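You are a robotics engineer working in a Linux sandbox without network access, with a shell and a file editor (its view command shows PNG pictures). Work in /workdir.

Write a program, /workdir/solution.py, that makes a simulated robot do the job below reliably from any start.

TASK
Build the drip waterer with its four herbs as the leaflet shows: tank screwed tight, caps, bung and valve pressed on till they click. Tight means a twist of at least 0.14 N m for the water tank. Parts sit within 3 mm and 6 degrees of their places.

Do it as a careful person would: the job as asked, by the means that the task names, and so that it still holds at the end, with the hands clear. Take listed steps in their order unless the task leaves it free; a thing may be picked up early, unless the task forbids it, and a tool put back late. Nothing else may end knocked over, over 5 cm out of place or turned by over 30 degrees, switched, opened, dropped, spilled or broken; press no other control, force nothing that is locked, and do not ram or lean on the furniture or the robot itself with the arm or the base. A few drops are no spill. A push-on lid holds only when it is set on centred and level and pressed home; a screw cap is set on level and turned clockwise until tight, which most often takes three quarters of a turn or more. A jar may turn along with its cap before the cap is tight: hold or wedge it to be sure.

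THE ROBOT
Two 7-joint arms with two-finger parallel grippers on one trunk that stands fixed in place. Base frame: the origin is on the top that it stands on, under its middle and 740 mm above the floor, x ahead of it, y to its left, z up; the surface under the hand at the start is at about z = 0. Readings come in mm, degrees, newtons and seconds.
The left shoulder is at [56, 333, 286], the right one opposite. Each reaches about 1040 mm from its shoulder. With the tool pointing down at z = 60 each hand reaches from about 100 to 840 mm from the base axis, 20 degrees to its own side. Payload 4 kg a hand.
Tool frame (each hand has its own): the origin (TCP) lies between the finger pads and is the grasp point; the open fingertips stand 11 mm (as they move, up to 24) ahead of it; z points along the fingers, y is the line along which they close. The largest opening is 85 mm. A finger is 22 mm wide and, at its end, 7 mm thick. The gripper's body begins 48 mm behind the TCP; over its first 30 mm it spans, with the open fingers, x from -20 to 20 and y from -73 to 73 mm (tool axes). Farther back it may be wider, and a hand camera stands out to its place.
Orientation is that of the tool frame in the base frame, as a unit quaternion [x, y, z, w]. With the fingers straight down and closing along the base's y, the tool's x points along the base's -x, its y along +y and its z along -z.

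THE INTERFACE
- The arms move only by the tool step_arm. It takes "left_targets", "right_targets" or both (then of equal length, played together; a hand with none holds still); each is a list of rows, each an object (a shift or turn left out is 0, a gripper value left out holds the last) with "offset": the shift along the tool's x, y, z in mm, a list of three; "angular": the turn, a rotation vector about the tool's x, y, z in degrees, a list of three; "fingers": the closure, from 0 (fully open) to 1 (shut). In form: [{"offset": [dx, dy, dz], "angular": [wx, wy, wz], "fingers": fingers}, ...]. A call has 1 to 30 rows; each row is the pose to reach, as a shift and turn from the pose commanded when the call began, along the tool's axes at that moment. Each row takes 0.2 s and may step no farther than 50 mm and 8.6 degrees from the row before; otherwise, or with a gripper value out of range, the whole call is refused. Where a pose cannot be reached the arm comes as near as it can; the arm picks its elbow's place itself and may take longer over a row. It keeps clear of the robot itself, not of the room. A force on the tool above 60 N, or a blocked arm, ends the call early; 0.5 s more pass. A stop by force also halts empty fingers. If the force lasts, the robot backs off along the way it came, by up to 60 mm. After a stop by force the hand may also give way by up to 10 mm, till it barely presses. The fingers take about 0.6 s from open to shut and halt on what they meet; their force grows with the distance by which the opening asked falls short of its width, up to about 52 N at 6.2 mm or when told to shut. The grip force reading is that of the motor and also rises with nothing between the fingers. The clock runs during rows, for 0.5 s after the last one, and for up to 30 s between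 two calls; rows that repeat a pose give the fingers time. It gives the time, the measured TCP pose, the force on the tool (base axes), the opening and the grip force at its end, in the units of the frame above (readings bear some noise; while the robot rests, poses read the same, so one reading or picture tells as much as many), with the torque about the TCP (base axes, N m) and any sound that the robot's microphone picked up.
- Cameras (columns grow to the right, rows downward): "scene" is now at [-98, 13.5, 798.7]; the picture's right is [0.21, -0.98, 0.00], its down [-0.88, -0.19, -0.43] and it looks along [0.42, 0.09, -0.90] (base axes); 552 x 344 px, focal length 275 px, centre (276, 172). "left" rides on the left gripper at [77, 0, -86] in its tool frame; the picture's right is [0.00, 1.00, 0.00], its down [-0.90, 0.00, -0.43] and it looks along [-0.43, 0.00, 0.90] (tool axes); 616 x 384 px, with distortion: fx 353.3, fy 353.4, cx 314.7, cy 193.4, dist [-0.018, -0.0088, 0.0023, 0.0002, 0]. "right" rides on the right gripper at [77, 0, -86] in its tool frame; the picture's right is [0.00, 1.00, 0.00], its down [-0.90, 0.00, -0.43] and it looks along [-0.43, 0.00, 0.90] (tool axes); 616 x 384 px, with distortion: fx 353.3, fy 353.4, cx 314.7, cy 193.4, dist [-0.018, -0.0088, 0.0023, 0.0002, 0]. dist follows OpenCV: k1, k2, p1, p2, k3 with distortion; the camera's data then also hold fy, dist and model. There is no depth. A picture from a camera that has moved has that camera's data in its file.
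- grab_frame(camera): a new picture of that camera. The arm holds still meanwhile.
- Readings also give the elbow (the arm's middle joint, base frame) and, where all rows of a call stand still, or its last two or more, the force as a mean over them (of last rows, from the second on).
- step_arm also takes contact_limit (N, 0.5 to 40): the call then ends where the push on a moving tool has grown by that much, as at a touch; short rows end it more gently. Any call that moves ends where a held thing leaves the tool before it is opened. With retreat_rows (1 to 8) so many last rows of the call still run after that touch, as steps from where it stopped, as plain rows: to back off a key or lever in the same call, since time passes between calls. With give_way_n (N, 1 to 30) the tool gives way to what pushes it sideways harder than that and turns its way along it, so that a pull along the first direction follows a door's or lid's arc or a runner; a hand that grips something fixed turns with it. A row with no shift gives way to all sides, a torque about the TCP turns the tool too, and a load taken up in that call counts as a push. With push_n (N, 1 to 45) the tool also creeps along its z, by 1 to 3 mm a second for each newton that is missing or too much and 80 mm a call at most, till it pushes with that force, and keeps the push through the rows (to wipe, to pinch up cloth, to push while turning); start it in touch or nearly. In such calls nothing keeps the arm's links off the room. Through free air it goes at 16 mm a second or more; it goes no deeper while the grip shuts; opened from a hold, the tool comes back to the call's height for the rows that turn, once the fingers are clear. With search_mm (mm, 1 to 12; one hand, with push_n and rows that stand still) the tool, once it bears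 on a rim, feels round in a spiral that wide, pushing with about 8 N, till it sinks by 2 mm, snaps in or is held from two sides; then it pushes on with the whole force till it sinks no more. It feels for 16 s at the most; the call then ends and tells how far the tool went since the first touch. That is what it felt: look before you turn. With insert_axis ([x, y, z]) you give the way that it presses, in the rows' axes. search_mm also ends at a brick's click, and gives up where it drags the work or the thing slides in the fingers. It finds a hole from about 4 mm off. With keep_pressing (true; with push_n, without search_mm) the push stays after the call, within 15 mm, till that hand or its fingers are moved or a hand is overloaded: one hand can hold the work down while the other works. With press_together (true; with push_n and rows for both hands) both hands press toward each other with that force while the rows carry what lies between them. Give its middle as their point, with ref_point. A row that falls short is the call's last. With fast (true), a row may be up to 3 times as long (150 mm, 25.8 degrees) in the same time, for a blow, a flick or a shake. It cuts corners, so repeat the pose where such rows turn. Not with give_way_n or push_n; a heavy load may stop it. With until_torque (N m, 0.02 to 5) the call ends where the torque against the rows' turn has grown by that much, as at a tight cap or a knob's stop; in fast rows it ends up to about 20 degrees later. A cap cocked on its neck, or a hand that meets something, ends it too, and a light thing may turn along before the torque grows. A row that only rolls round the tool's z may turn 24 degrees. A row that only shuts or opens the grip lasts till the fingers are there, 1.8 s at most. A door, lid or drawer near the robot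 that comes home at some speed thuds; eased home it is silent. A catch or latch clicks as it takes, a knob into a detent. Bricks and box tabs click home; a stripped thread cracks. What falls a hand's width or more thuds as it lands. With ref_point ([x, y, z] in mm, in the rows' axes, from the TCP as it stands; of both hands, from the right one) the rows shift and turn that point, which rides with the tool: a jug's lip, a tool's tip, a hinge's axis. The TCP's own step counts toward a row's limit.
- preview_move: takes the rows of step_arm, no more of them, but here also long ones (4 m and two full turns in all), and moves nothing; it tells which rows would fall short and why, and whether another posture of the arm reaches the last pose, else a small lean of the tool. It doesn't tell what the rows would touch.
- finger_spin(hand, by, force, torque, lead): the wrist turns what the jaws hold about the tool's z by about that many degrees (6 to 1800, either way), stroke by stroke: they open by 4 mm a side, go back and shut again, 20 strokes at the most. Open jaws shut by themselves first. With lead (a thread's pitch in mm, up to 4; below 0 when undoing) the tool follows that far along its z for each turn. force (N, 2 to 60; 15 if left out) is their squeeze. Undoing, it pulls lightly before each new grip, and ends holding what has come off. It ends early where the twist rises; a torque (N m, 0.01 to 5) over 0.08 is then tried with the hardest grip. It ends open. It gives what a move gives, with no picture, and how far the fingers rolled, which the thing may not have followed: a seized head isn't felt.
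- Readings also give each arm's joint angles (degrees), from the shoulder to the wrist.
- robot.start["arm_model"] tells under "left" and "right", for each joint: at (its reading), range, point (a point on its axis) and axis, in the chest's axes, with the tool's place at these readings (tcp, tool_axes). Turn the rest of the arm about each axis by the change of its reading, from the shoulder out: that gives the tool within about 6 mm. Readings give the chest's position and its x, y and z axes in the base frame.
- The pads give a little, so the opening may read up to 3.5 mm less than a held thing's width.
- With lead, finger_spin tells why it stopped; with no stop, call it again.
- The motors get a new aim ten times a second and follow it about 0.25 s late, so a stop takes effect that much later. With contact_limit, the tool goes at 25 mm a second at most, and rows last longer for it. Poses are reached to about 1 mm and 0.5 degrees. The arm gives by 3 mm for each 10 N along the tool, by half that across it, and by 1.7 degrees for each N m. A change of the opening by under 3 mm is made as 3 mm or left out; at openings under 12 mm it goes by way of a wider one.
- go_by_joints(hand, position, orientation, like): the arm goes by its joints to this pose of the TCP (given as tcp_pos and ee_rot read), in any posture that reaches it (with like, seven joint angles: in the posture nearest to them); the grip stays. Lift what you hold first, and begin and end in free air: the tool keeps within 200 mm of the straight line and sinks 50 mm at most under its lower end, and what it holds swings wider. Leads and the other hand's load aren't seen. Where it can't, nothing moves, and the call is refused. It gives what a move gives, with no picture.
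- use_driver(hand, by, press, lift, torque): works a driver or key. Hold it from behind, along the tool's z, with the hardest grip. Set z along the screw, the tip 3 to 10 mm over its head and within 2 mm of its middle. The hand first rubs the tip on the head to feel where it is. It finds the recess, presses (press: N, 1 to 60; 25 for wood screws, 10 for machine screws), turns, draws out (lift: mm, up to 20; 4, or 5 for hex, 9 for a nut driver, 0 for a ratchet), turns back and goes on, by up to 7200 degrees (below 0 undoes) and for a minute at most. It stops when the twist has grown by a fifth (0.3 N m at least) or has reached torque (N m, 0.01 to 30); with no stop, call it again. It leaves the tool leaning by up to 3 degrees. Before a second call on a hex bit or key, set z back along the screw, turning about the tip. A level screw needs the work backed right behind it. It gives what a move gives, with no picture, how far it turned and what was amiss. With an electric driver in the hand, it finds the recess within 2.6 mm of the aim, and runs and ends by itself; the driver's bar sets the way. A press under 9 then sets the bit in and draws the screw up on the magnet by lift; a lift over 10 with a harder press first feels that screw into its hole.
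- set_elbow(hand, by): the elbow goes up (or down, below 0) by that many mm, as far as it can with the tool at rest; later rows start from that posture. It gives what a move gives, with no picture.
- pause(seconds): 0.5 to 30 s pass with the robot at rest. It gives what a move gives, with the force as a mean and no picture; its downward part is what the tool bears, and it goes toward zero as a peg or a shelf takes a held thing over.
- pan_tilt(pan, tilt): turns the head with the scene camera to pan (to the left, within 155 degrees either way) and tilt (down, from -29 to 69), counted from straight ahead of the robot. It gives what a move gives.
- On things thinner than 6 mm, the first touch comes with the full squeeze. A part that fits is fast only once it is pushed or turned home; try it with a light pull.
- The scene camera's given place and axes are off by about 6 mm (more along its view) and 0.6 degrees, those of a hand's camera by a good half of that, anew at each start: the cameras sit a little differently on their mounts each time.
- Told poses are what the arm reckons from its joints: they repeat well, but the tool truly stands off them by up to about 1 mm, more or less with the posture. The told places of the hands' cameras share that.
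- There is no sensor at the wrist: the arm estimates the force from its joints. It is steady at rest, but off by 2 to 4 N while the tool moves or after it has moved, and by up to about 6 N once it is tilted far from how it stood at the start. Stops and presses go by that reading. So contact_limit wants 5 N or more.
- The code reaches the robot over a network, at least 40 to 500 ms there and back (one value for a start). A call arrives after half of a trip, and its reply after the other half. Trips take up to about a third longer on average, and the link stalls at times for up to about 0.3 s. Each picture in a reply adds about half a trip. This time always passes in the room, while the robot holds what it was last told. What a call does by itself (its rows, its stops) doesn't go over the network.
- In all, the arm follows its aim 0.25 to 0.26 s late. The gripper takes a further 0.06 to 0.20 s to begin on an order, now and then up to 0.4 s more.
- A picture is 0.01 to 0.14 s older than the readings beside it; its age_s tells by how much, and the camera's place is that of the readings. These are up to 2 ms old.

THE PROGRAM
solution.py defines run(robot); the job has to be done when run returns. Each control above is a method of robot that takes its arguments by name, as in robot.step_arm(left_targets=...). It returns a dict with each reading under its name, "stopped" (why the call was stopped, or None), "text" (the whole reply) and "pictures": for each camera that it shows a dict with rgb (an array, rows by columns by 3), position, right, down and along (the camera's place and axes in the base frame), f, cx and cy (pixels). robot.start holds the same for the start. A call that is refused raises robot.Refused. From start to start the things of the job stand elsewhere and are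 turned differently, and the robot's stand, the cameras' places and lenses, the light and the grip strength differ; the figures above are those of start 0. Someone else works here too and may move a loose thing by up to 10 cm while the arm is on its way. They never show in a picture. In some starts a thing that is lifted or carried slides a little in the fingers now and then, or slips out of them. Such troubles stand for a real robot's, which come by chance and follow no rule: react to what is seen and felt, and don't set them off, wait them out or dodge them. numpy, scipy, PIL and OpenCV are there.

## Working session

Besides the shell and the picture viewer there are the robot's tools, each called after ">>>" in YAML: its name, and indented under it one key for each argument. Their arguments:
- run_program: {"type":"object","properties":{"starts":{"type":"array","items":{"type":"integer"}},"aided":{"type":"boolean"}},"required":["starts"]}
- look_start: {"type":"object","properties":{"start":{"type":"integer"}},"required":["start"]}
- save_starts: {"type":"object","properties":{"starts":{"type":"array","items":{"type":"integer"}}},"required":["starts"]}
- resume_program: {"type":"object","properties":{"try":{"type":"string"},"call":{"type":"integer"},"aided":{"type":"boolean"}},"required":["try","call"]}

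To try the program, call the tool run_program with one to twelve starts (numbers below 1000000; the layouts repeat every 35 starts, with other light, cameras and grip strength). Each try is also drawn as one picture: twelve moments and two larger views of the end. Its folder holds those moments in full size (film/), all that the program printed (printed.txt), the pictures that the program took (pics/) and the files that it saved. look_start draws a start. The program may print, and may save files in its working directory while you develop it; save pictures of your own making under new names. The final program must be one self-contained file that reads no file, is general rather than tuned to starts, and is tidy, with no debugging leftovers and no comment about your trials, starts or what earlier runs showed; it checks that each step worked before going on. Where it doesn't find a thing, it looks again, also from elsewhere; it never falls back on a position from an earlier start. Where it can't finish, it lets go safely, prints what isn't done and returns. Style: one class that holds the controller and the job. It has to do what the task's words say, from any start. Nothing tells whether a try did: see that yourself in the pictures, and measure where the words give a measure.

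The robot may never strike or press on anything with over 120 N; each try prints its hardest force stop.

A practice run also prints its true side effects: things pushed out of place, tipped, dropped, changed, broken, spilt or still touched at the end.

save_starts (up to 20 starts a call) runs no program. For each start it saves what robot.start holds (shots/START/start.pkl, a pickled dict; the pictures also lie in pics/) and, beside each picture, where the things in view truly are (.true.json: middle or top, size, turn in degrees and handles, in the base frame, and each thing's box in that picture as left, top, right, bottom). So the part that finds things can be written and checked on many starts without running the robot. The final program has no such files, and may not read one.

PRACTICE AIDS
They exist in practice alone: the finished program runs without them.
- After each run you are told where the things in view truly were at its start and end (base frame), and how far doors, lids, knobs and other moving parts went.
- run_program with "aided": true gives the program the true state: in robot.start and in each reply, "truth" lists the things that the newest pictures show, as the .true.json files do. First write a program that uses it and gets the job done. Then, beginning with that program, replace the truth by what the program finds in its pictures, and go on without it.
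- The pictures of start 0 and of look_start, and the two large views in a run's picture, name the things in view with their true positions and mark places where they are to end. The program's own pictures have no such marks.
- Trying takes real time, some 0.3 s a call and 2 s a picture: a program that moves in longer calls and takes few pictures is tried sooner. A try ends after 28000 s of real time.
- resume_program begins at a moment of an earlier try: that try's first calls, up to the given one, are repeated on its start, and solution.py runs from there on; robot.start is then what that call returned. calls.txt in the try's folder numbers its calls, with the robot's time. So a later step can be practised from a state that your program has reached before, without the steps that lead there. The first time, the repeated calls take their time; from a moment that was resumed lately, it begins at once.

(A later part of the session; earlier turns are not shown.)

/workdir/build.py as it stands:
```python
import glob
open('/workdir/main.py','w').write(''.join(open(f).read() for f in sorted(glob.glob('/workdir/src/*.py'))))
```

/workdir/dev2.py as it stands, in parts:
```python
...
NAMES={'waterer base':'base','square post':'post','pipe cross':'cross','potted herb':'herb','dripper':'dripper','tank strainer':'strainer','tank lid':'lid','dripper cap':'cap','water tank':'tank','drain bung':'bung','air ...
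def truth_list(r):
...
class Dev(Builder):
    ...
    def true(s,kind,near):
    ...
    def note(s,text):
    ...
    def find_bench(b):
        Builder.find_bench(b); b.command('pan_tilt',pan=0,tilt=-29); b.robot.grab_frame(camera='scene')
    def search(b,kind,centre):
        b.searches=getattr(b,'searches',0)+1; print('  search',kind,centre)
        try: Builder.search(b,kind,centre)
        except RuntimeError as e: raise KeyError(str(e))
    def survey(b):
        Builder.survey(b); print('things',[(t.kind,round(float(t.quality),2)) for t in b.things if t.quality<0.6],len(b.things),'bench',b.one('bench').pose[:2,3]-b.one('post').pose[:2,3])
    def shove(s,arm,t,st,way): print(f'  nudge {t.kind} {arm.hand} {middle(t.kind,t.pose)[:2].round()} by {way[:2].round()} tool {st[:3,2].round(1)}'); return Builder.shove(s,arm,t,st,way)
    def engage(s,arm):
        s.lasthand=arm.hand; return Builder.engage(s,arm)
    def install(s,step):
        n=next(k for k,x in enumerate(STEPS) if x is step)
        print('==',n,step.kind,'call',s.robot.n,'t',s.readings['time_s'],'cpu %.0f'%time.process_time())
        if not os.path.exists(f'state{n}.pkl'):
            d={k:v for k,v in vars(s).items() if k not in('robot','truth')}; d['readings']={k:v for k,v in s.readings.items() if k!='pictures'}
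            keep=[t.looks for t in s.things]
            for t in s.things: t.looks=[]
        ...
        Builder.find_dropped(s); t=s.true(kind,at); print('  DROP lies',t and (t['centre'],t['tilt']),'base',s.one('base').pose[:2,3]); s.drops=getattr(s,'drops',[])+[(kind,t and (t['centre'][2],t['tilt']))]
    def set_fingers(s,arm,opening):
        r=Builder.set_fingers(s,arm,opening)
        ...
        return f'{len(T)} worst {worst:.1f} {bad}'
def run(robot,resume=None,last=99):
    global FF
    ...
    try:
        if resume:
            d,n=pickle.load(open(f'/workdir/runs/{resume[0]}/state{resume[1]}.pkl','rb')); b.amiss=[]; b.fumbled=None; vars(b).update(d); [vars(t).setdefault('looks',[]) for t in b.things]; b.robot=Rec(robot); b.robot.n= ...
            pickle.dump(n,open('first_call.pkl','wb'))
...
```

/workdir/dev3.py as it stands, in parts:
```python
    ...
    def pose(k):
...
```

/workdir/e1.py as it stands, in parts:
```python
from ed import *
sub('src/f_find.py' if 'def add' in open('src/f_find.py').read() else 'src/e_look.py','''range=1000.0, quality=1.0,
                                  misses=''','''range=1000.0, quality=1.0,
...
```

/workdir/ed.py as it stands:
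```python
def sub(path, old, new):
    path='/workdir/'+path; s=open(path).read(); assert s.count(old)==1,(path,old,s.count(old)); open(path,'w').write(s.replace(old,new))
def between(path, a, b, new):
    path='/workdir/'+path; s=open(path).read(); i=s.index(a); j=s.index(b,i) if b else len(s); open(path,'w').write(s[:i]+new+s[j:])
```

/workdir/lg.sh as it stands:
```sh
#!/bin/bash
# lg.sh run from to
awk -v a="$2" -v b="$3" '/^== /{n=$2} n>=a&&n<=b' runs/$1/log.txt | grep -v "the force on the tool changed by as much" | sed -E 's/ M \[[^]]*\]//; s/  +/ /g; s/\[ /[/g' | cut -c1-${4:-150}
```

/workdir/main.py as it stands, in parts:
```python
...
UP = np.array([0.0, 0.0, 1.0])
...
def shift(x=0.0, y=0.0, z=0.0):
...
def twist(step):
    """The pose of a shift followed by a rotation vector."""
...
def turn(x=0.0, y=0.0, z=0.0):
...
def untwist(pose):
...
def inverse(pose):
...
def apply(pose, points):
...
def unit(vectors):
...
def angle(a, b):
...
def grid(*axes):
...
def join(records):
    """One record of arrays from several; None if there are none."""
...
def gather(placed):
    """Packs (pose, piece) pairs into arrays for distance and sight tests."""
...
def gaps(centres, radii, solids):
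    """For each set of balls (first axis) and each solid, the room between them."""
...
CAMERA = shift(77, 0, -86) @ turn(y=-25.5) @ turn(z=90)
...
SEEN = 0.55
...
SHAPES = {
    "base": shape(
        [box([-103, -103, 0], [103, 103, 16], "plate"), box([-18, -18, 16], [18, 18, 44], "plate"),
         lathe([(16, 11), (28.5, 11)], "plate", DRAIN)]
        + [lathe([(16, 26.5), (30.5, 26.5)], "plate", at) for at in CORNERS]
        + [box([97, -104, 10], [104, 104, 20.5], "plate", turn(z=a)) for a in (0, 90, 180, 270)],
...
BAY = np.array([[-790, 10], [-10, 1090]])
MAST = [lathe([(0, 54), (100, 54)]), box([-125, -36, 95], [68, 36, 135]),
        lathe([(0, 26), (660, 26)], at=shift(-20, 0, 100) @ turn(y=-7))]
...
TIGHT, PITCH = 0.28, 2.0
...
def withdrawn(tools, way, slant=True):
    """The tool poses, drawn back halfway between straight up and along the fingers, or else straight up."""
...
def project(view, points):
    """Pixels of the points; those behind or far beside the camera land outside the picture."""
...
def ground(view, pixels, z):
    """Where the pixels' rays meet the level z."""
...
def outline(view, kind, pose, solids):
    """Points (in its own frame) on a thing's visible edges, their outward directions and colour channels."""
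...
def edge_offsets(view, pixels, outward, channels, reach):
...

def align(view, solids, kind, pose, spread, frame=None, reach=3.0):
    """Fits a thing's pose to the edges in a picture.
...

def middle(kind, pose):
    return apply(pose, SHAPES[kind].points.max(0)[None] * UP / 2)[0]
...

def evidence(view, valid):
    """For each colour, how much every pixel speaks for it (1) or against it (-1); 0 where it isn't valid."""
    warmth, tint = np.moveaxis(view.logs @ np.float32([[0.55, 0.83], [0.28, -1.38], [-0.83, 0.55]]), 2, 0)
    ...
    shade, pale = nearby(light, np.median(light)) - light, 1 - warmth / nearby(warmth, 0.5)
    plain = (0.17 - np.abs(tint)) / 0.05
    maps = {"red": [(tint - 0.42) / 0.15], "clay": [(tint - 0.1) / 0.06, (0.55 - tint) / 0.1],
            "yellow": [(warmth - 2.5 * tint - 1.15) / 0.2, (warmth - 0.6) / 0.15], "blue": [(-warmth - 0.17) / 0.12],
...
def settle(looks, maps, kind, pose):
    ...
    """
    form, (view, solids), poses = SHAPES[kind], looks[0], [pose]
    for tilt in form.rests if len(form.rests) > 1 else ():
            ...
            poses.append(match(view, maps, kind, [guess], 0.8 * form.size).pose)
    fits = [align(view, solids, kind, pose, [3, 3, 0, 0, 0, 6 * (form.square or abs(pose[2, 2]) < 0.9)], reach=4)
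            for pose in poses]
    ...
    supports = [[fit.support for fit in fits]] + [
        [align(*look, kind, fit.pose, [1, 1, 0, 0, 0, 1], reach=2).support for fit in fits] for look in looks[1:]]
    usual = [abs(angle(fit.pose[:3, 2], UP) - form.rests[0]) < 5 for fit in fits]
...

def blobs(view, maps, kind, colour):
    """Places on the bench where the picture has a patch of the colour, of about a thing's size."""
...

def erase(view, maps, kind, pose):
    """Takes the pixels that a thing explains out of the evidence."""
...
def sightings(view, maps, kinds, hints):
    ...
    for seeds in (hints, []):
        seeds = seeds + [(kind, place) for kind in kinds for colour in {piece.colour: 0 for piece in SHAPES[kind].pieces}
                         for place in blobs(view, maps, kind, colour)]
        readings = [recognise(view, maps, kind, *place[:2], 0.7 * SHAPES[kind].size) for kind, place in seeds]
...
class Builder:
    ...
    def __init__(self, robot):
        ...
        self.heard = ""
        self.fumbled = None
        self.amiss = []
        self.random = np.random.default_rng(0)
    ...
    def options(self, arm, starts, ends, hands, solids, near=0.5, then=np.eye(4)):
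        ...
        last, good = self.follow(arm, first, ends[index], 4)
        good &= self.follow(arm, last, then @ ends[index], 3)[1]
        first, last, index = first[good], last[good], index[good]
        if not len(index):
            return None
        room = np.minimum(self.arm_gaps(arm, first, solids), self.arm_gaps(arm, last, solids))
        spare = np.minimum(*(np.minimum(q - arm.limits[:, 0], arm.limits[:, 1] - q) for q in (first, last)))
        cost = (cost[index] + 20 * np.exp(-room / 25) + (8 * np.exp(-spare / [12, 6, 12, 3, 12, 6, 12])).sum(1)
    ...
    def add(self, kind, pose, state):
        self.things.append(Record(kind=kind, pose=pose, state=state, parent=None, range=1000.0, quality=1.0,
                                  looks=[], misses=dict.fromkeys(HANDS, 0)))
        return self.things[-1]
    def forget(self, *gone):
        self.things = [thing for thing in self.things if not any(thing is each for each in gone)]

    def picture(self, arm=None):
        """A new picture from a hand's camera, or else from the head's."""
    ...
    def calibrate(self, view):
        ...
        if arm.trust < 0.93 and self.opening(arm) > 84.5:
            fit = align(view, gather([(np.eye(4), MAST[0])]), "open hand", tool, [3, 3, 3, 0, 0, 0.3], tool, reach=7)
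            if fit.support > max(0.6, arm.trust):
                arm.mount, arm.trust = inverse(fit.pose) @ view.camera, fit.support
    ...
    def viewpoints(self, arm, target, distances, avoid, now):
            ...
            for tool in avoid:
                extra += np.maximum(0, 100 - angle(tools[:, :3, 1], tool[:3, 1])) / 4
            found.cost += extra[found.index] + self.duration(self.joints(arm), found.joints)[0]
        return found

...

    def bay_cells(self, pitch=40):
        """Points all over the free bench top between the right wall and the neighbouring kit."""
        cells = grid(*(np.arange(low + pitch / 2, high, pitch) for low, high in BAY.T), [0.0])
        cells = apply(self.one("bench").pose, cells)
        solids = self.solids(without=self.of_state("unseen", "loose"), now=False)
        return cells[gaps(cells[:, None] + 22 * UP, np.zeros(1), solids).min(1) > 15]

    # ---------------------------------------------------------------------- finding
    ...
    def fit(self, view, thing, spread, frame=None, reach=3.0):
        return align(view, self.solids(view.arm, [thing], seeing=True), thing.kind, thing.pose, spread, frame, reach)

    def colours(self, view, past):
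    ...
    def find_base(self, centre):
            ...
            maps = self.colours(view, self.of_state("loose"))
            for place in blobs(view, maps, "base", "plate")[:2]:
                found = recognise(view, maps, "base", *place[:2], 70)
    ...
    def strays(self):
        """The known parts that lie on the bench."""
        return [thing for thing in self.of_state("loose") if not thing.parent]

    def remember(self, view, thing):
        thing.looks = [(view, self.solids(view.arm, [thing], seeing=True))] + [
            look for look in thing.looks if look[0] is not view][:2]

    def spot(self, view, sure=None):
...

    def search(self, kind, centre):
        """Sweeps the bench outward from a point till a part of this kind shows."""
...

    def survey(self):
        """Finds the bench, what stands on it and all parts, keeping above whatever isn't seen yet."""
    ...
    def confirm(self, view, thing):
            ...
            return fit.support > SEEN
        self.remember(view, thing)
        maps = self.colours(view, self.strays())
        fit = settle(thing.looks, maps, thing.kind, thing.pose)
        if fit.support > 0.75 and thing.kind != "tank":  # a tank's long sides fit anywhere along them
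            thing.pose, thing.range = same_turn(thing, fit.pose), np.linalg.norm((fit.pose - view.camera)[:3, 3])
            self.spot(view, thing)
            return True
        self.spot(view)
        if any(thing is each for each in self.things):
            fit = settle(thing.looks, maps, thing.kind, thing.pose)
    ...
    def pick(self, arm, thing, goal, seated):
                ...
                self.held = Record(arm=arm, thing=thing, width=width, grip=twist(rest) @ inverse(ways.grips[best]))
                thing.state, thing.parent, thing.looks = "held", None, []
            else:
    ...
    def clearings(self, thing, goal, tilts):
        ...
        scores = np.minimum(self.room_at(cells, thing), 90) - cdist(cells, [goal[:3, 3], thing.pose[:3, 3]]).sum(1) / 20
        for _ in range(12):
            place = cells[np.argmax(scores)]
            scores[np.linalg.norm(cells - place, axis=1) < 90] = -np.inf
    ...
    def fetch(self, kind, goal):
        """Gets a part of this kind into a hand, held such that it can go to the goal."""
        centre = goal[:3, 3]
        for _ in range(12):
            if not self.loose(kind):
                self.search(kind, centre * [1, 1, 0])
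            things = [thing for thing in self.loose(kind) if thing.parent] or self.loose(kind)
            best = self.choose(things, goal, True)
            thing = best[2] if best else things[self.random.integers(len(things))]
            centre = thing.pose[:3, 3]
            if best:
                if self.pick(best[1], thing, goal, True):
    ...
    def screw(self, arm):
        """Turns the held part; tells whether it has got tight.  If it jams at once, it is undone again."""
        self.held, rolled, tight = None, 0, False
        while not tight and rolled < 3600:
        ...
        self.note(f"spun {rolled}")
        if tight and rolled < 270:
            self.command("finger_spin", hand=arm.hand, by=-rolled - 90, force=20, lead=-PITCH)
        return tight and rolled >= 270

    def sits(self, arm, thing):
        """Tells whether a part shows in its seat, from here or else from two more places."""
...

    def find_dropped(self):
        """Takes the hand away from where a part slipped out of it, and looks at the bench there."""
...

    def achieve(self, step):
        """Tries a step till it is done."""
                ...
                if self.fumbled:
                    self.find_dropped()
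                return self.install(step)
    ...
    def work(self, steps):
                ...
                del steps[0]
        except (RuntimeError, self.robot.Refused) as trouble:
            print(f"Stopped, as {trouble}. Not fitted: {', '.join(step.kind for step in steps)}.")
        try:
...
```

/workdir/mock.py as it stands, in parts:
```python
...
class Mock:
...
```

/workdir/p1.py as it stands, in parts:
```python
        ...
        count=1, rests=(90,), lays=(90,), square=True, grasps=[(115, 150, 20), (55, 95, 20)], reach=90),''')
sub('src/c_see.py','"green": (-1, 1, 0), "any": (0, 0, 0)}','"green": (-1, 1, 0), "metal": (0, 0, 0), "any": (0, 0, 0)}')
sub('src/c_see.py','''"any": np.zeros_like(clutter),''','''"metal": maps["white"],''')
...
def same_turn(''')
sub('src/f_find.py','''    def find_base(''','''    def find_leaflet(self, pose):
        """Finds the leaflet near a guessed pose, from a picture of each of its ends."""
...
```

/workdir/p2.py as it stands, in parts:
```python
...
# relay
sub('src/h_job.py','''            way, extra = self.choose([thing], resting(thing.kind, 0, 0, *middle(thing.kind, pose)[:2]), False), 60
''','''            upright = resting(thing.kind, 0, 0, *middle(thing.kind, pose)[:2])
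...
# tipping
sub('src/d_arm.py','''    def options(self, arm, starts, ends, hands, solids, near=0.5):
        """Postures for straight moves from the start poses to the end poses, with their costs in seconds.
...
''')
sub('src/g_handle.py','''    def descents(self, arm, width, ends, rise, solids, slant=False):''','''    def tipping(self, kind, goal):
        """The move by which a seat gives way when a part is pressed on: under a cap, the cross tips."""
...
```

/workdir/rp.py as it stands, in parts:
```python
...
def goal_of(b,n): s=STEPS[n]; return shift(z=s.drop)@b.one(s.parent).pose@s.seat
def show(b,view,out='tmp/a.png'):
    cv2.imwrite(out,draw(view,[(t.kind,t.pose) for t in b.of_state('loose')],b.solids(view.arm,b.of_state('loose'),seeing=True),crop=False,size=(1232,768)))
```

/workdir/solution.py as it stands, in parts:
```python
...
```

```bash
cd /workdir; cat > p3.py <<'E'
from ed import *
sub('src/d_arm.py','''        good &= self.follow(arm, last, then @ ends[index], 3)[1]
        first, last, index = first[good], last[good], index[good]
''','''        beyond, fine = self.follow(arm, last, then @ ends[index], 3)
        first, last, beyond, index = (values[good & fine] for values in (first, last, beyond, index))
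''')
sub('src/d_arm.py','''np.minimum(*(np.minimum(q - arm.limits[:, 0], arm.limits[:, 1] - q) for q in (first, last)))''','''np.min([np.minimum(q - arm.limits[:, 0], arm.limits[:, 1] - q) for q in (first, last, beyond)], axis=0)''')
between('src/c_see.py','def align(','def middle(','''def compare(view, solids, kind, poses, span):
    """How far a picture's edges lie from a thing's outline at the first pose, and how the others move that outline."""
    points, outward, channels = outline(view, kind, poses[0], solids)
    if not len(points):
        return None
    pixels, *nudged = (project(view, apply(pose, points)) for pose in poses)
    errors, clear = edge_offsets(view, pixels, outward, channels, span)
    return Record(errors=errors, clear=clear, moves=((nudged - pixels) * outward).sum(2).T)


def align(looks, kind, pose, spread, frame=None, reach=3.0):
    """Fits a thing's pose to the edges in pictures, given as (view, solids) pairs.

    spread: how far the pose may be off, along and about the axes of frame (by default level
    axes at the thing's middle); reach: how many mm to look for the edges.  The result's
    support is the share of the visible outline that the pictures confirm.
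    """
    if frame is None:
        frame = shift(*middle(kind, pose))
    spread, change, local, view = np.array(spread, float), np.zeros(6), inverse(frame) @ pose, looks[0][0]
    free, zoom = np.flatnonzero(spread), view.focal[0] / np.linalg.norm(frame[:3, 3] - view.camera[:3, 3])
    # One more unknown moves all edges outward alike, so that a slightly wrong size isn't read as distance.
    stiffness, reach = np.r_[spread[free], 0.1 + 0.1 * zoom] ** -2, max(2.5, reach * zoom)
    for span in np.r_[np.geomspace(reach, 2, 2 + int(np.log2(reach))), 1.5]:
        poses = [frame @ twist(change + nudge) @ local for nudge in np.r_[np.zeros((1, 6)), 0.01 * np.eye(6)[free]]]
        edges = join(compare(*look, kind, poses, span) for look in looks)
        if not edges:
            return Record(pose=pose, change=change, count=0, support=0.0)
        left, slopes = edges.errors, np.c_[edges.moves / 0.01, np.ones(len(edges.errors))]
        weight = edges.clear * min(1, 50 * len(looks) / len(left)) / (0.3 + 0.2 * zoom) ** 2
        for scale in np.array([4, 2, 1, 1]) * max(0.6, span / 5):
            weights = weight / (1 + (left / scale) ** 2)
            normal = slopes.T @ (slopes * weights[:, None]) + np.diag(stiffness)
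            step = np.linalg.solve(normal, slopes.T @ (edges.errors * weights) - np.r_[change[free], 0] * stiffness)
            left = edges.errors - slopes @ step
        change[free] += step[:-1]
    return Record(pose=frame @ twist(change) @ local, change=change, count=len(left),
                  support=((np.abs(left) < 1.2) & (edges.clear > 0.4)).sum() / max(len(left), 12))


''')
sub('src/c_see.py','''    form, (view, solids), poses = SHAPES[kind], looks[0], [pose]''','''    form, view, poses = SHAPES[kind], looks[0][0], [pose]''')
sub('src/c_see.py','align(view, solids, kind, pose, [3, 3, 0','align(looks[:1], kind, pose, [3, 3, 0')
sub('src/c_see.py','align(*look, kind, fit.pose','align([look], kind, fit.pose')
sub('src/e_look.py','''            fit = align(view, gather([(np.eye(4), MAST[0])]), "open hand", tool, [3, 3, 3, 0, 0, 0.3], tool, reach=7)
''','''            looks = [(view, gather([(np.eye(4), MAST[0])]))]
            fit = align(looks, "open hand", tool, [3, 3, 3, 0, 0, 0.3], tool, reach=7)
''')
sub('src/f_find.py','''        return align(view, self.solids(view.arm, [thing], seeing=True), thing.kind, thing.pose, spread, frame, reach)
''','''        looks = [(view, self.solids(view.arm, [thing], seeing=True))]
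        return align(looks, thing.kind, thing.pose, spread, frame, reach)
''')
# evidence with the plate as ground
sub('src/c_see.py','''def evidence(view, valid):
    """For each colour, how much every pixel speaks for it (1) or against it (-1); 0 where it isn't valid."""''','''def evidence(view, valid, plate=False):
    """For each colour, how much every pixel speaks for it (1) or against it (-1); 0 where it isn't valid.

    plate: the pixels at which the ground is the grey base instead of wood.
    """''')
sub('src/c_see.py','''    plain = (0.17 - np.abs(tint)) / 0.05
''','''    plate = plate & (pale > 0.4)
    if plate.any():
        shade[plate] = np.median(light[plate]) - light[plate]
        pale[plate], paleness[plate] = np.maximum(-shade[plate], 0), 0
    plain = (0.17 - np.abs(tint)) / 0.05
''')
sub('src/c_see.py','''def blobs(''','''def tumbled(kind, centre, pitch):
    """Poses of a thing with its middle at a point, at all tilts and headings in steps of pitch degrees."""
    turns = [turn(z=heading) @ turn(y=tilt) for tilt in range(0, 181, pitch)
             for heading in range(0, 360 if tilt % 180 or SHAPES[kind].square else 1, pitch)]
    return shift(*centre) @ np.array(turns) @ shift(*-middle(kind, np.eye(4)))


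def meeting(eyes, points):
    """The point nearest to the rays from the eyes through the points; where they leave it open, near the points."""
    rays = unit(np.subtract(points, eyes))
    across = 1.001 * np.eye(3) - rays[:, :, None] * rays[:, None]
    return np.linalg.solve(across.sum(0), np.einsum("nij,nj->i", across, points))


def perch(looks, maps, kind, place):
    """Fits a thing that may lie at any tilt and height near a place to several pictures, each with its evidence."""
    views, size = [view for view, _ in looks], SHAPES[kind].size
    points = [middle(kind, match(*pair, kind, tumbled(kind, place, 30), size + 15).pose) for pair in zip(views, maps)]
    poses = tumbled(kind, meeting([view.camera[:3, 3] for view in views], points), 18)
    areas = [sum(match(*pair, kind, [pose], 3).area for pair in zip(views, maps)) for pose in poses]
    fits = [align(looks, kind, pose, [4, 4, 4, 9, 9, 9], reach=5) for pose in poses[np.argsort(areas)[-12:]]]
    return max(fits, key=lambda fit: fit.support)


def blobs(''')
sub('src/d_arm.py','''        self.fumbled = None
''','''        self.lost = []
        self.fumbled = None
''')
sub('src/e_look.py','''parent=None, range=1000.0, quality=1.0,
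                                  looks=[], misses''','''parent=None, perched=False, range=1000.0,
                                  quality=1.0, looks=[], misses''')
sub('src/e_look.py','''        self.things = [thing for thing in self.things if not any(thing is each for each in gone)]
''','''        self.things = [thing for thing in self.things if not any(thing is each for each in gone)]
        self.lost += gone
''')
sub('src/e_look.py','''                extra += np.maximum(0, 100 - angle(tools[:, :3, 1], tool[:3, 1])) / 4
''','''                extra += np.maximum(0, 100 - angle(tools[:, :3, 1], tool[:3, 1])) / 4
                extra += np.maximum(0, 30 - angle(rays, (tool @ CAMERA)[:3, 3] - target))
''')
sub('src/e_look.py','''    def bay_cells(self, pitch=40):
        """Points all over the free bench top between the right wall and the neighbouring kit."""
        cells = grid(*(np.arange(low + pitch / 2, high, pitch) for low, high in BAY.T), [0.0])
        cells = apply(self.one("bench").pose, cells)
        solids = self.solids(without=self.of_state("unseen", "loose"), now=False)
        return cells[gaps(cells[:, None] + 22 * UP, np.zeros(1), solids).min(1) > 15]
''','''    def bay_cells(self, pitch=40, level=0.0):
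        """Free points at a level all over the bench top between the right wall and the neighbouring kit."""
        cells = grid(*(np.arange(low + pitch / 2, high, pitch) for low, high in BAY.T), [level])
        cells = apply(self.one("bench").pose, cells)
        solids = self.solids(without=self.of_state("unseen", "loose"), now=False)
        return cells[gaps(cells[:, None] + 22 * UP, np.zeros(1), solids).min(1) > 15]
''')
sub('src/f_find.py','''        """The known parts that lie on the bench."""
        return [thing for thing in self.of_state("loose") if not thing.parent]''','''        """The known parts that lie plainly on the bench."""
        return [thing for thing in self.of_state("loose") if not thing.parent and not thing.perched]''')
between('src/f_find.py','    def search(','    def survey(','''    def missing(self, kind):
        return sum(thing.kind == kind for thing in self.things) < SHAPES[kind].count

    def unexplained(self, view):
        """The evidence in a picture but for the known parts, with the base and the rack taken as ground."""
        base, rack, bench = (self.one(kind) for kind in ("base", "rack", "bench"))
        valid, beside = (open_pixels(view, self.solids(view.arm, past, seeing=True), bench.pose)
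                         for past in ([base, rack], [rack]))
        return evidence(view, valid, valid & ~beside)

    def examine(self, kind, place):
        """Looks from two sides at what may be a part that has fallen onto or against something."""
        looks, maps, tools = [], [], []
        for _ in range(3):
            view = self.look_at(place, (240, 300), avoid=tools) if len(looks) < 2 else None
            if view:
                tools.append(self.tool(view.arm))
                self.spot(view)
                if not self.missing(kind):
                    return
                colours = self.unexplained(view)
                if match(view, colours, kind, tumbled(kind, place, 30), SHAPES[kind].size + 15).quality > 0.3:
                    looks.append((view, self.solids(view.arm, [self.one("base"), self.one("rack")], seeing=True)))
                    maps.append(colours)
        if len(looks) == 2:
            fit = perch(looks, maps, kind, place)
            self.note(f"perched {middle(kind, fit.pose)} {angle(fit.pose[:3, 2], UP):.0f} support {fit.support:.2f}")
            if fit.support > SEEN:
                thing = self.add(kind, fit.pose, "loose")
                thing.perched, thing.looks, thing.range = True, looks, 300.0

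    def search(self, kind, centre):
        """Sweeps the bench outward from a point till all parts of this kind are known."""
        for thing in self.strays():
            thing.range = 1000.0
        for distances in ((400, 480), (330, 380)):
            tried = []
            for view in self.sweep(self.bay_cells(level=25), centre, distances):
                self.spot(view)
                maps = self.unexplained(view)
                for place in patches(view, maps, kind):
                    found = match(view, maps, kind, tumbled(kind, place + 16 * UP, 30), SHAPES[kind].size + 15)
                    place = middle(kind, found.pose)
                    if self.missing(kind) and found.quality > 0.4 and all(cdist([place], [old]) > 40 for old in tried):
                        tried.append(place)
                        self.examine(kind, place)
                if not self.missing(kind):
                    return

''')
between('src/c_see.py','def blobs(','def erase(','''def patches(view, maps, kind):
    """Places on the bench where the picture has a patch of one of a thing's colours and of about its size."""
    form, found = SHAPES[kind], []
    for colour in dict.fromkeys(piece.colour for piece in form.pieces):
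        mask = cv2.morphologyEx((maps[colour] > 0).astype(np.uint8), cv2.MORPH_OPEN, np.ones((2, 2)))
        _, _, stats, centres = cv2.connectedComponentsWithStats(mask)
        places = ground(view, centres, middle(kind, resting(kind, form.rests[0], 0, 0, 0))[2])
        areas = stats[:, 4] * (apply(inverse(view.camera), places)[:, 2] / view.focal[0] / form.size) ** 2
        found += [places[k] for k in np.argsort(-areas) if k and 0.13 < areas[k] < 5]
    return found


''')
sub('src/c_see.py','''[(kind, place) for kind in kinds for colour in {piece.colour: 0 for piece in SHAPES[kind].pieces}
                         for place in blobs(view, maps, kind, colour)]''','''[(kind, place) for kind in kinds for place in patches(view, maps, kind)]''')
sub('src/f_find.py','blobs(view, maps, "base", "plate")[:2]','patches(view, maps, "base")[:2]')
sub('src/f_find.py','''        self.remember(view, thing)
        maps = self.colours(view, self.strays())
''','''        self.remember(view, thing)
        if thing.perched:
            fit = align(thing.looks, thing.kind, thing.pose, [2, 2, 2, 4, 4, 4])
            thing.pose = fit.pose
            if self.fit(view, thing, [1, 1, 1, 1, 1, 1]).support < 0.4:
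                self.forget(thing)
            return any(thing is each for each in self.things)
        maps = self.colours(view, self.strays())
''')
sub('src/g_handle.py','thing.state, thing.parent, thing.looks = "held", None, []','thing.state, thing.parent, thing.perched, thing.looks = "held", None, False, []')
sub('src/h_job.py','''            if not self.loose(kind):
                self.search(kind, centre * [1, 1, 0])
            things = [thing for thing in self.loose(kind) if thing.parent] or self.loose(kind)
            best = self.choose(things, goal, True)
            thing = best[2] if best else things[self.random.integers(len(things))]
            centre = thing.pose[:3, 3]
''','''            places = {} if self.loose(kind) else {kind: goal[:3, 3]}
            places, self.lost = {**places, **{thing.kind: thing.pose[:3, 3] for thing in self.lost}}, []
            for wanted, place in places.items():
                if self.missing(wanted):
                    self.search(wanted, place * [1, 1, 0])
            things = [thing for thing in self.loose(kind) if thing.parent or thing.perched] or self.loose(kind)
            if not things:
                raise LookupError(f"no {kind} was found")
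            best = self.choose(things, goal, True)
            thing = best[2] if best else things[self.random.integers(len(things))]
''')
sub('src/h_job.py','''        centre = goal[:3, 3]
        for _ in range(12):
            places''','''        for _ in range(12):
            places''')
between('src/h_job.py','    def find_dropped(','    def achieve(','''    def back_off(self):
        """Takes the hand away from where a part slipped out of it."""
        arm, self.fumbled = self.fumbled, None
        self.glide(arm, withdrawn(self.tool(arm), 60), contact_limit=10)
        self.set_fingers(arm, 85)

''')
sub('src/h_job.py','self.find_dropped()','self.back_off()')
sub('src/h_job.py','''        except (RuntimeError, self.robot.Refused) as trouble:
            print(f"Stopped''','''        except (RuntimeError, LookupError, self.robot.Refused) as trouble:
            print(f"Stopped''')
# squaring up
sub('src/h_job.py','''    def sits(''','''    def square_up(self, arm, width):
        """Turns the cross, by the tight tank between the fingers, to the middle of its play on the post."""
        view, base, cross = self.picture(arm), self.one("base"), self.one("cross")
        self.locate(view, base)
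        self.locate(view, cross)
        askew = np.clip((untwist(inverse(base.pose) @ cross.pose)[5] + 45) % 90 - 45, -2.5, 2.5)
        self.note(f"askew {askew:.1f}")
        if abs(askew) > 0.7:
            self.set_fingers(arm, width - SHAPES["tank"].squeeze)
            self.glide(arm, self.tool(arm) @ turn(z=askew))
            self.update(cross, cross.pose @ turn(z=-askew))

    def sits(''')
sub('src/h_job.py','''        if tight and rolled < 270:
            self.command("finger_spin", hand=arm.hand, by=-rolled - 90, force=20, lead=-PITCH)
''','''        if tight and rolled < 270:
            self.command("finger_spin", hand=arm.hand, by=-rolled - 90, force=20, lead=-PITCH)
        elif tight:
            self.square_up(arm, width)
''')
sub('src/h_job.py','self.held, rolled, tight = None, 0, False','self.held, width, rolled, tight = None, self.held.width, 0, False')
E
python3 p3.py; python3 build.py; awk 'length>120' main.py; python3 -m pyflakes main.py
```

```text
python3.13: No module named pyflakes
```

```bash
cd /workdir; cat > p4.py <<'E'
from ed import *
sub('src/f_find.py','self.sweep(self.bay_cells(level=25), centre, distances)','self.sweep(np.vstack([self.bay_cells(), self.bay_cells(level=25)]), centre, distances)')
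between('dev2.py','    def search(','    def survey(','''    def search(b,kind,centre):
        print('  search',kind,centre,'call',b.robot.n); b.sought=[]; Builder.search(b,kind,centre); t=b.things[-1]; c=middle(t.kind,t.pose); T=b.true(kind,c)
        if b.missing(kind): print('  NOT FOUND',kind,b.robot.n,'seen',b.sought[-1:]); r=(kind,'unfound',b.sought[-1:])
        else: print('  FOUND',t.kind,c,round(angle(t.pose[:3,2],UP)),'perched' if t.perched else '','true',T and (T['centre'],T['tilt']),b.robot.n); r=(kind,T and (T['centre'][2],T['tilt']),'P'*t.perched)
        b.drops=getattr(b,'drops',[])+[r]
    def spot(b,view,sure=None):
        Builder.spot(b,view,sure)
        for t in truth_list(b.truth):
            k=NAMES.get(t['name'])
            if k and hasattr(b,'sought') and all(np.linalg.norm(middle(k,x.pose)-t['centre'])>12 for x in b.things if x.kind==k): b.sought.append((k,t['centre'],t['tilt'],view.n))
    def examine(b,kind,place): print('  examine',kind,place,b.robot.n); Builder.examine(b,kind,place)
    def achieve(b,step):
        try: Builder.achieve(b,step)
        except LookupError: traceback.print_exc(limit=-2,file=sys.stdout); raise
''')
between('dev2.py','    def find_dropped(','    def set_fingers(','''    def back_off(s):
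        print('  DROP',s.lastkind,'tool',s.tool(s.fumbled)[:3,3],'call',s.robot.n,'dt %.1f'%(s.readings['time_s']-s.lifted),'base',s.one('base').pose[:2,3]); Builder.back_off(s)
''')
sub('dev2.py','def run(robot,resume=None,last=99):','def run(robot,resume=None,last=99,Dev=Dev):')
sub('dev2.py',"b.amiss=[]; b.fumbled=None; vars(b).update(d); [vars(t).setdefault('looks',[]) for t in b.things]","b.amiss=[]; b.lost=[]; b.fumbled=None; vars(b).update(d); [vars(t).setdefault('perched',False) for t in b.things]")
sub('dev2.py',"            keep=[t.looks","            d['lost']=[]; keep=[t.looks")
E
python3 p4.py; python3 build.py; cat > dev5.py <<'E'
"""the whole job with a deliberate drop late in the carry of chosen steps"""
import dev2
from dev2 import *
class Dropper(Dev):
    when=None; steps=()
    def drop(b,to):
        arm=b.held.arm; b.when=None; T=b.tool(arm); d=(np.array(to)-T[:3,3])@T[:3,:3]; o=max(0,1-(b.held.width+6)/85); w=b.held.width
        b.robot.step_arm(**{arm.hand+'_targets':[{'offset':list(d*(k+1)/5),'fingers':o} for k in range(5)]})
        b.set_fingers(arm,max(0,w-9)); print('  not dropped')
    def carry(b,goal,rise,onto=None):
        n=b.reached
        if onto and n in b.steps and n not in b.done:
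            b.done.add(n); b.when=b.rng.uniform(-40,260); b.goal=goal[:3,3]
        r=Builder.carry(b,goal,rise,onto)
        if b.when is not None: b.drop(b.tool(b.held.arm)[:3,3]+[3,3,0])
        return r
    def command(b,name,**k):
        if name=='go_by_joints' and b.held and b.when is not None and b.held.arm.hand==k['hand'] and np.linalg.norm((k['position']-b.goal)[:2])+40<b.when and np.linalg.norm(k['position']-b.tool(b.held.arm)[:3,3])<200: b.drop(k['position'])
        return Builder.command(b,name,**k)
    def achieve(b,step):
        if not hasattr(b,'done'): b.done=set(); b.rng=np.random.default_rng(int(abs(b.robot.start['left_tcp_pos'][0])*10)+b.seed)
        try: Dev.achieve(b,step)
        except (LookupError,RuntimeError) as e:
            print('  GAVE UP',e); b.drops=getattr(b,'drops',[])+[('gave up',b.reached)]
            if step.kind in('post','cross','tank','strainer','lid') or b.held: raise
            b.forget(*[t for t in b.loose(step.kind) if t.perched]); b.lost=[]
def run(robot,steps,seed=0,**k):
    Dropper.steps=steps; Dropper.seed=seed; dev2.run(robot,Dev=Dropper,**k)
E
cat > t86.py <<'E'
from rp import *
import time
# the herb of 038_start96 on the base, from the pictures that were taken
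b=load('038_start96',2); b.lost=[]; r=b.robot; b.note=print
for t in b.things: t.perched=False
L=[];M=[]
for k,(name,a,rep) in enumerate(r.L):
    if isinstance(rep,str): continue
    if name!='grab_frame': b.readings.update(rep)
    elif a['camera']!='scene' and k+1 in (121,162,164):
        r.n=k; v=b.picture(b.arms[a['camera']]); T=[t for t in dev2.truth_list(rep) if 'herb' in t['name'] and t['tilt']>20]; maps=b.unexplained(v)
        t0=time.time(); P=patches(v,maps,'herb'); F=[match(v,maps,'herb',tumbled('herb',p+16*UP,30),SHAPES['herb'].size+15) for p in P]
        print(k+1,[(t['centre'],t['tilt']) for t in T],[(middle('herb',f.pose).round(),round(f.quality,2)) for f in F],time.time()-t0)
        if k>150: L.append((v,b.solids(v.arm,[b.one('base'),b.one('rack')],seeing=True))); M.append(maps)
t0=time.time(); f=perch(L,M,'herb',np.array([330,-460,45.])); print(middle('herb',f.pose),angle(f.pose[:3,2],UP),f.support,time.time()-t0)
mont([draw(v,[('herb',f.pose)],s) for v,s in L],'tmp/a.png',2)
E
OMP_NUM_THREADS=1 python3 t86.py
```

```text
121 [([326.0, -451.0, 55.0], 54)] [(array([ 328., -452.,   58.]), np.float32(0.58)), (array([ 329., -451.,   58.]), np.float32(0.55))] 0.0743100643157959
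162 [([333.0, -454.0, 54.0], 55), ([335.0, -588.0, 25.0], 81)] [(array([ 330., -455.,   58.]), np.float32(0.7)), (array([ 332., -454.,   58.]), np.float32(0.67)), (array([ 332., -454.,   58.]), np.float32(0.77)), (array([ 327., -464.,   58.]), np.float32(0.31))] 0.14034509658813477
164 [([333.0, -454.0, 54.0], 55), ([335.0, -588.0, 25.0], 81)] [(array([ 331., -455.,   58.]), np.float32(0.72)), (array([ 333., -454.,   58.]), np.float32(0.76)), (array([ 328., -463.,   58.]), np.float32(0.35))] 0.10702204704284668
[ 332.5 -453.4   51.8] 60.82552777517735 0.9652173913043478 1.2477540969848633
```

View /workdir/tmp/a.png

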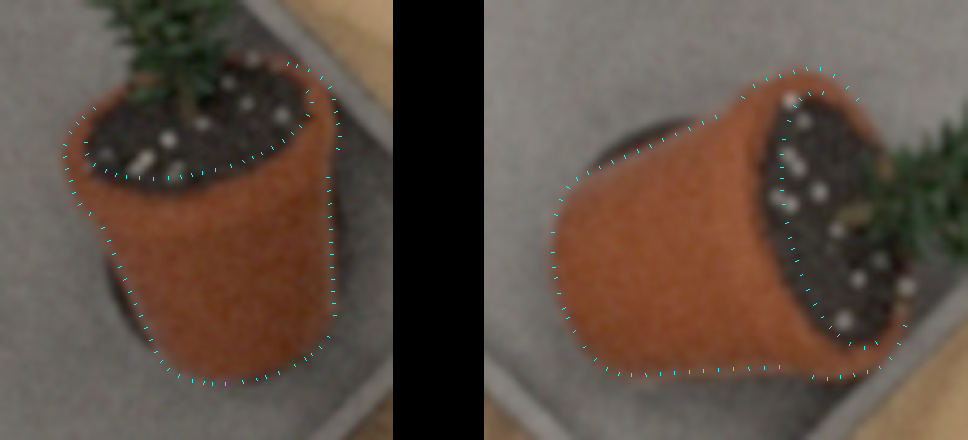

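```bash
cd /workdir; printf "import sys; sys.path.insert(0,'/workdir')\nimport dev5\ndef run(robot): dev5.run(robot,range(19))\n" > solution.py
```

```text
(no output)
```

>>> run_program:
  starts: [65,86,93]
  aided: true

```text
start 65: the program ran to its end; ended at 1024 s after 524 calls; force stops 0; side effects: none; picture: runs/039_start65/film.png
truly, at the start (base frame, mm): waterer base middle [264.0, -441.0, 22.0], turned -83.0 degrees; square post middle [462.0, -755.0, 79.0], turned -90.0 degrees; pipe cross middle [196.0, -218.0, 21.0], turned -78.0 degrees; potted herb middle [560.0, -771.0, 42.0], turned -171.0 degrees; dripper middle [333.0, -789.0, 6.0], turned 156.0 degrees; potted herb middle [127.0, -711.0, 42.0], turned 19.0 degrees; dripper middle [332.0, -852.0, 6.0], turned -31.0 degrees; potted herb middle [222.0, -635.0, 42.0], turned -163.0 degrees; dripper middle [83.0, -622.0, 6.0], turned 27.0 degrees; potted herb middle [326.0, -699.0, 42.0], turned 54.0 degrees; tank strainer middle [526.0, -61.0, 16.0], turned 103.0 degrees; tank lid middle [330.0, -237.0, 15.0], turned -172.0 degrees; dripper cap middle [152.0, -884.0, 10.0], turned 103.0 degrees; dripper cap middle [279.0, -855.0, 10.0], turned 175.0 degrees; dripper cap middle [385.0, -881.0, 10.0], turned 155.0 degrees; dripper cap middle [209.0, -738.0, 10.0], turned -37.0 degrees
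truly, at the end (base frame, mm): waterer base middle [264.0, -441.0, 22.0], turned -83.0 degrees; pipe cross middle [196.0, -218.0, 21.0], turned -78.0 degrees; tank strainer middle [526.0, -61.0, 16.0], turned 103.0 degrees; tank lid middle [330.0, -237.0, 15.0], turned -172.0 degrees; water tank middle [360.0, -139.0, 30.0], turned -175.0 degrees
FAILED 5  [('bung', (39.0, 4), 'P'), ('herb', (25.0, 81), ''), ('herb', (42.0, 0), ''), ('herb', (58.0, 0), 'P'), ('herb', (59.0, 41), 'P'), ('herb', (41.0, 110), 'P'), ('gave up', 4), ('post', (101.0, 0), ''), ('post', (36.0, 90), 'P'), ('gave up', 5)]

start 86: the program ran to its end; ended at 1973 s after 777 calls; force stops 0; side effects: none; picture: runs/039_start86/film.png
truly, at the start (base frame, mm): waterer base middle [216.0, 64.0, 22.0], turned -90.0 degrees; square post middle [412.0, -255.0, 79.0], turned -90.0 degrees; pipe cross middle [263.0, 285.0, 21.0], turned -90.0 degrees; potted herb middle [265.0, -228.0, 42.0], turned -100.0 degrees; dripper middle [391.0, -7.0, 6.0], turned -111.0 degrees; potted herb middle [143.0, -128.0, 42.0], turned 75.0 degrees; dripper middle [552.0, -213.0, 6.0], turned 145.0 degrees; potted herb middle [253.0, -108.0, 42.0], turned -99.0 degrees; dripper middle [291.0, -166.0, 6.0], turned -100.0 degrees; potted herb middle [267.0, -321.0, 42.0], turned 158.0 degrees; dripper middle [186.0, -254.0, 6.0], turned -102.0 degrees; tank strainer middle [401.0, 420.0, 16.0], turned -122.0 degrees; tank lid middle [389.0, 149.0, 15.0], turned 166.0 degrees; dripper cap middle [30.0, -252.0, 10.0], turned 165.0 degrees; dripper cap middle [133.0, -351.0, 10.0], turned -11.0 degrees; dripper cap middle [497.0, -185.0, 10.0], turned 73.0 degrees
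truly, at the end (base frame, mm): waterer base middle [216.0, 64.0, 22.0], turned -90.0 degrees; pipe cross middle [223.0, -138.0, 21.0], turned 180.0 degrees; potted herb middle [274.0, 7.0, 58.0], turned -84.0 degrees; potted herb middle [158.0, 6.0, 58.0], turned 143.0 degrees; dripper middle [186.0, -254.0, 6.0], turned -102.0 degrees; air valve middle [378.0, -337.0, 9.0], turned 127.0 degrees
FAILED 6  [('bung', (40.0, 3), 'P'), ('herb', (58.0, 0), 'P'), ('herb', (58.0, 0), 'P'), ('herb', (25.0, 81), ''), ('herb', (48.0, 90), 'P'), ('post', (10.0, 90), ''), ('dripper', (6.0, 85), ''), ('cross', (21.0, 180), ''), ('gave up', 6)]

start 93: the program ran to its end; ended at 1854 s after 990 calls; force stops 0; side effects: none; picture: runs/039_start93/film.png
truly, at the start (base frame, mm): waterer base middle [323.0, 59.0, 22.0], turned -93.0 degrees; square post middle [462.0, -255.0, 79.0], turned -90.0 degrees; pipe cross middle [251.0, 383.0, 21.0], turned -139.0 degrees; potted herb middle [111.0, -87.0, 42.0], turned -15.0 degrees; dripper middle [261.0, -243.0, 6.0], turned -142.0 degrees; potted herb middle [318.0, -149.0, 42.0], turned -124.0 degrees; dripper middle [508.0, -195.0, 6.0], turned 62.0 degrees; potted herb middle [200.0, -152.0, 42.0], turned -134.0 degrees; dripper middle [342.0, -258.0, 6.0], turned -21.0 degrees; potted herb middle [60.0, -177.0, 42.0], turned -90.0 degrees; dripper middle [612.0, -203.0, 6.0], turned 31.0 degrees; tank strainer middle [301.0, 228.0, 16.0], turned -18.0 degrees; tank lid middle [445.0, 304.0, 15.0], turned -64.0 degrees; dripper cap middle [151.0, -383.0, 10.0], turned 77.0 degrees; dripper cap middle [385.0, -376.0, 10.0], turned 88.0 degrees; dripper cap middle [557.0, -288.0, 10.0], turned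 154.0 degrees
truly, at the end (base frame, mm): pipe cross middle [251.0, 383.0, 21.0], turned -139.0 degrees
FAILED 5  [('bung', (29.0, 0), 'P'), ('bung', None, 'P'), ('herb', (41.0, 81), 'P'), ('herb', (58.0, 0), 'P'), ('herb', (25.0, 81), ''), ('herb', (25.0, 81), ''), ('post', (36.0, 90), 'P'), ('post', 'unfound', [('post', [407.0, 38.0, 36.0], 77, 962)]), ('gave up', 5)]
```

```bash
cd /workdir; ./lg.sh 039_start65 4 5 150 | grep -v "fit_held\|genexpr\|^==" | uniq | head -60; echo ------; ./lg.sh 039_start93 5 5 150 | grep -v "fit_held\|genexpr" | head -50
```

```text
 pick right herb [321.6 -636. 25.2] seated
 picked True o 49.7 tilt 36
Trying again, as the herb slipped out of the fingers.
 DROP herb tool [204.2 -388.8 278. ] call 328 dt 10.2 base [264.6 -442.3]
 search herb [202.8 -366.9 0. ] call 330
 examine herb [197.8 -378.6 57.5] 333
 perched [196.1 -385.7 32.5] 122 support 0.88 | t 646.3 right [213.5, -486.6, 225.9] F [0.2, -0.6, 0.4] o 85.0
 FOUND herb [196.1 -385.7 32.5] 122 perched true ([196.0, -385.0, 41.0], 110) 338
Trying again, as the herb is out of reach.
 GAVE UP the herb couldn't be fitted
 pick right post [462.9 -748.2 79. ] seated
 [342] confirm post sup 0.40 n 105 ch [-2.4 -1. 0. 0. 0. 0. ] at [460.5 -749.2 79. ] err [-1.5 5.8 0. ] (-90.0, 0)
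 [345] find_rack rack sup 0.85 n 26 ch [0.1 -0.5 0. 0. 0. 0.1] at [434.9 -703.4 15.5] err None None
 picked False o 85.0 tilt 18
 pick right post [461.3 -750.5 79. ] seated
 [348] confirm post sup 0.80 n 105 ch [-0.3 -4.5 0. 0. 0. 0.1] at [461. -755. 79.] err [-1. 0. 0.] (-90.0, 0)
 picked True o 19.9 tilt 0
Trying again, as the post slipped out of the fingers.
 DROP post tool [360.7 -545.4 313.3] call 355 dt 7.3 base [264.6 -442.3]
 search post [382.6 -544.5 0. ] call 357
 examine post [349.3 -620.4 26. ] 497
 FOUND post [613.5 -780.2 10. ] 90 true ([431.0, -631.0, 101.0], 0) 502
 search post [557.7 -730. 0. ] call 506
 examine post [431.7 -709.5 26. ] 508
 perched [437.6 -717.2 40.6] 91 support 0.77 | t 999.5 right [386.2, -742.0, 157.6] F [0.8, 1.2, 1.5] o 85.0
 FOUND post [437.6 -717.2 40.6] 91 perched true ([435.0, -715.0, 36.0], 90) 517
Trying again, as the post is out of reach.
 GAVE UP the post couldn't be fitted
Stopped, as the post couldn't be fitted. Not fitted: post, cross, dripper, dripper, dripper, dripper, cap, cap, cap, cap, tank, strainer, lid, valve.
------
== 5 post call 571 t 1125.0 cpu 295
 pick right post [460.6 -253.1 79. ] seated
 [577] confirm post sup 0.97 n 109 ch [0.9 -2. 0. 0. 0. -0.1] at [461.5 -255.1 79. ] err [-0.5 -0.1 0. ] (-90.0, 0)
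 picked True o 20.2 tilt 0
Trying again, as the post slipped out of the fingers.
 DROP post tool [323.1 58. 315.6] call 585 dt 9.2 base [323.4 57.7]
== 5 post call 587 t 1151.9 cpu 295
 search post [322.8 53.4 0. ] call 587
 examine post [422.2 -132.6 26. ] 608
 perched [423.1 -133.9 46.2] 98 support 0.72 | t 1203.2 right [437.7, -240.8, 194.2] F [0.1, -1.1, 1.1] o 85.3
 FOUND post [423.1 -133.9 46.2] 98 perched true ([423.0, -135.0, 36.0], 90) 614
 pick right post [423.1 -133.9 46.2] ('to', array([112.5, -127.5, 10. ]), array([1., 0., 0.]))
 [617] confirm post sup 0.85 n 84 ch [0.1 0.2 -0.3 -0.1 -0.5 -0.2] at [423.2 -133.5 45.6] err [0.2 1.5 9.6] (-49.0, 90)
 picked True o 20.5 tilt 22
 [624] held post SLID [-0.2 0.2 1.1 0.3 6.4 0.1] err [-0.5 -0. 1.6] 82
 pick right post [187.5 -127.5 10. ] seated
 picked True o 20.2 tilt 45
 [641] heard: thud
 [641] stopped (right hand): the held thing left the tool; the commanded pose is now the measured one
Trying again, as the post slipped out of the fingers.
 DROP post tool [435. -18.4 234.9] call 641 dt 12.4 base [323.4 57.7]
== 5 post call 643 t 1268.4 cpu 322
 search post [450.4 -4.4 0. ] call 643
 examine post [404.9 36.8 26. ] 669
 examine post [449.2 10.8 26. ] 697
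 examine post [410.7 38.1 26. ] 795
 NOT FOUND post 981 seen [('post', [407.0, 38.0, 36.0], 77, 962)]
Traceback (most recent call last):
 File "/workdir/main.py", line 1822, in install
 self.fetch(step.kind, goal)
 ~~~~~~~~~~^^^^^^^^^^^^^^^^^
 File "/workdir/main.py", line 1693, in fetch
 raise LookupError(f"no {kind} was found")
LookupError: no post was found
 GAVE UP no post was found
Stopped, as no post was found. Not fitted: post, cross, dripper, dripper, dripper, dripper, cap, cap, cap, cap, tank, strainer, lid, valve.
```

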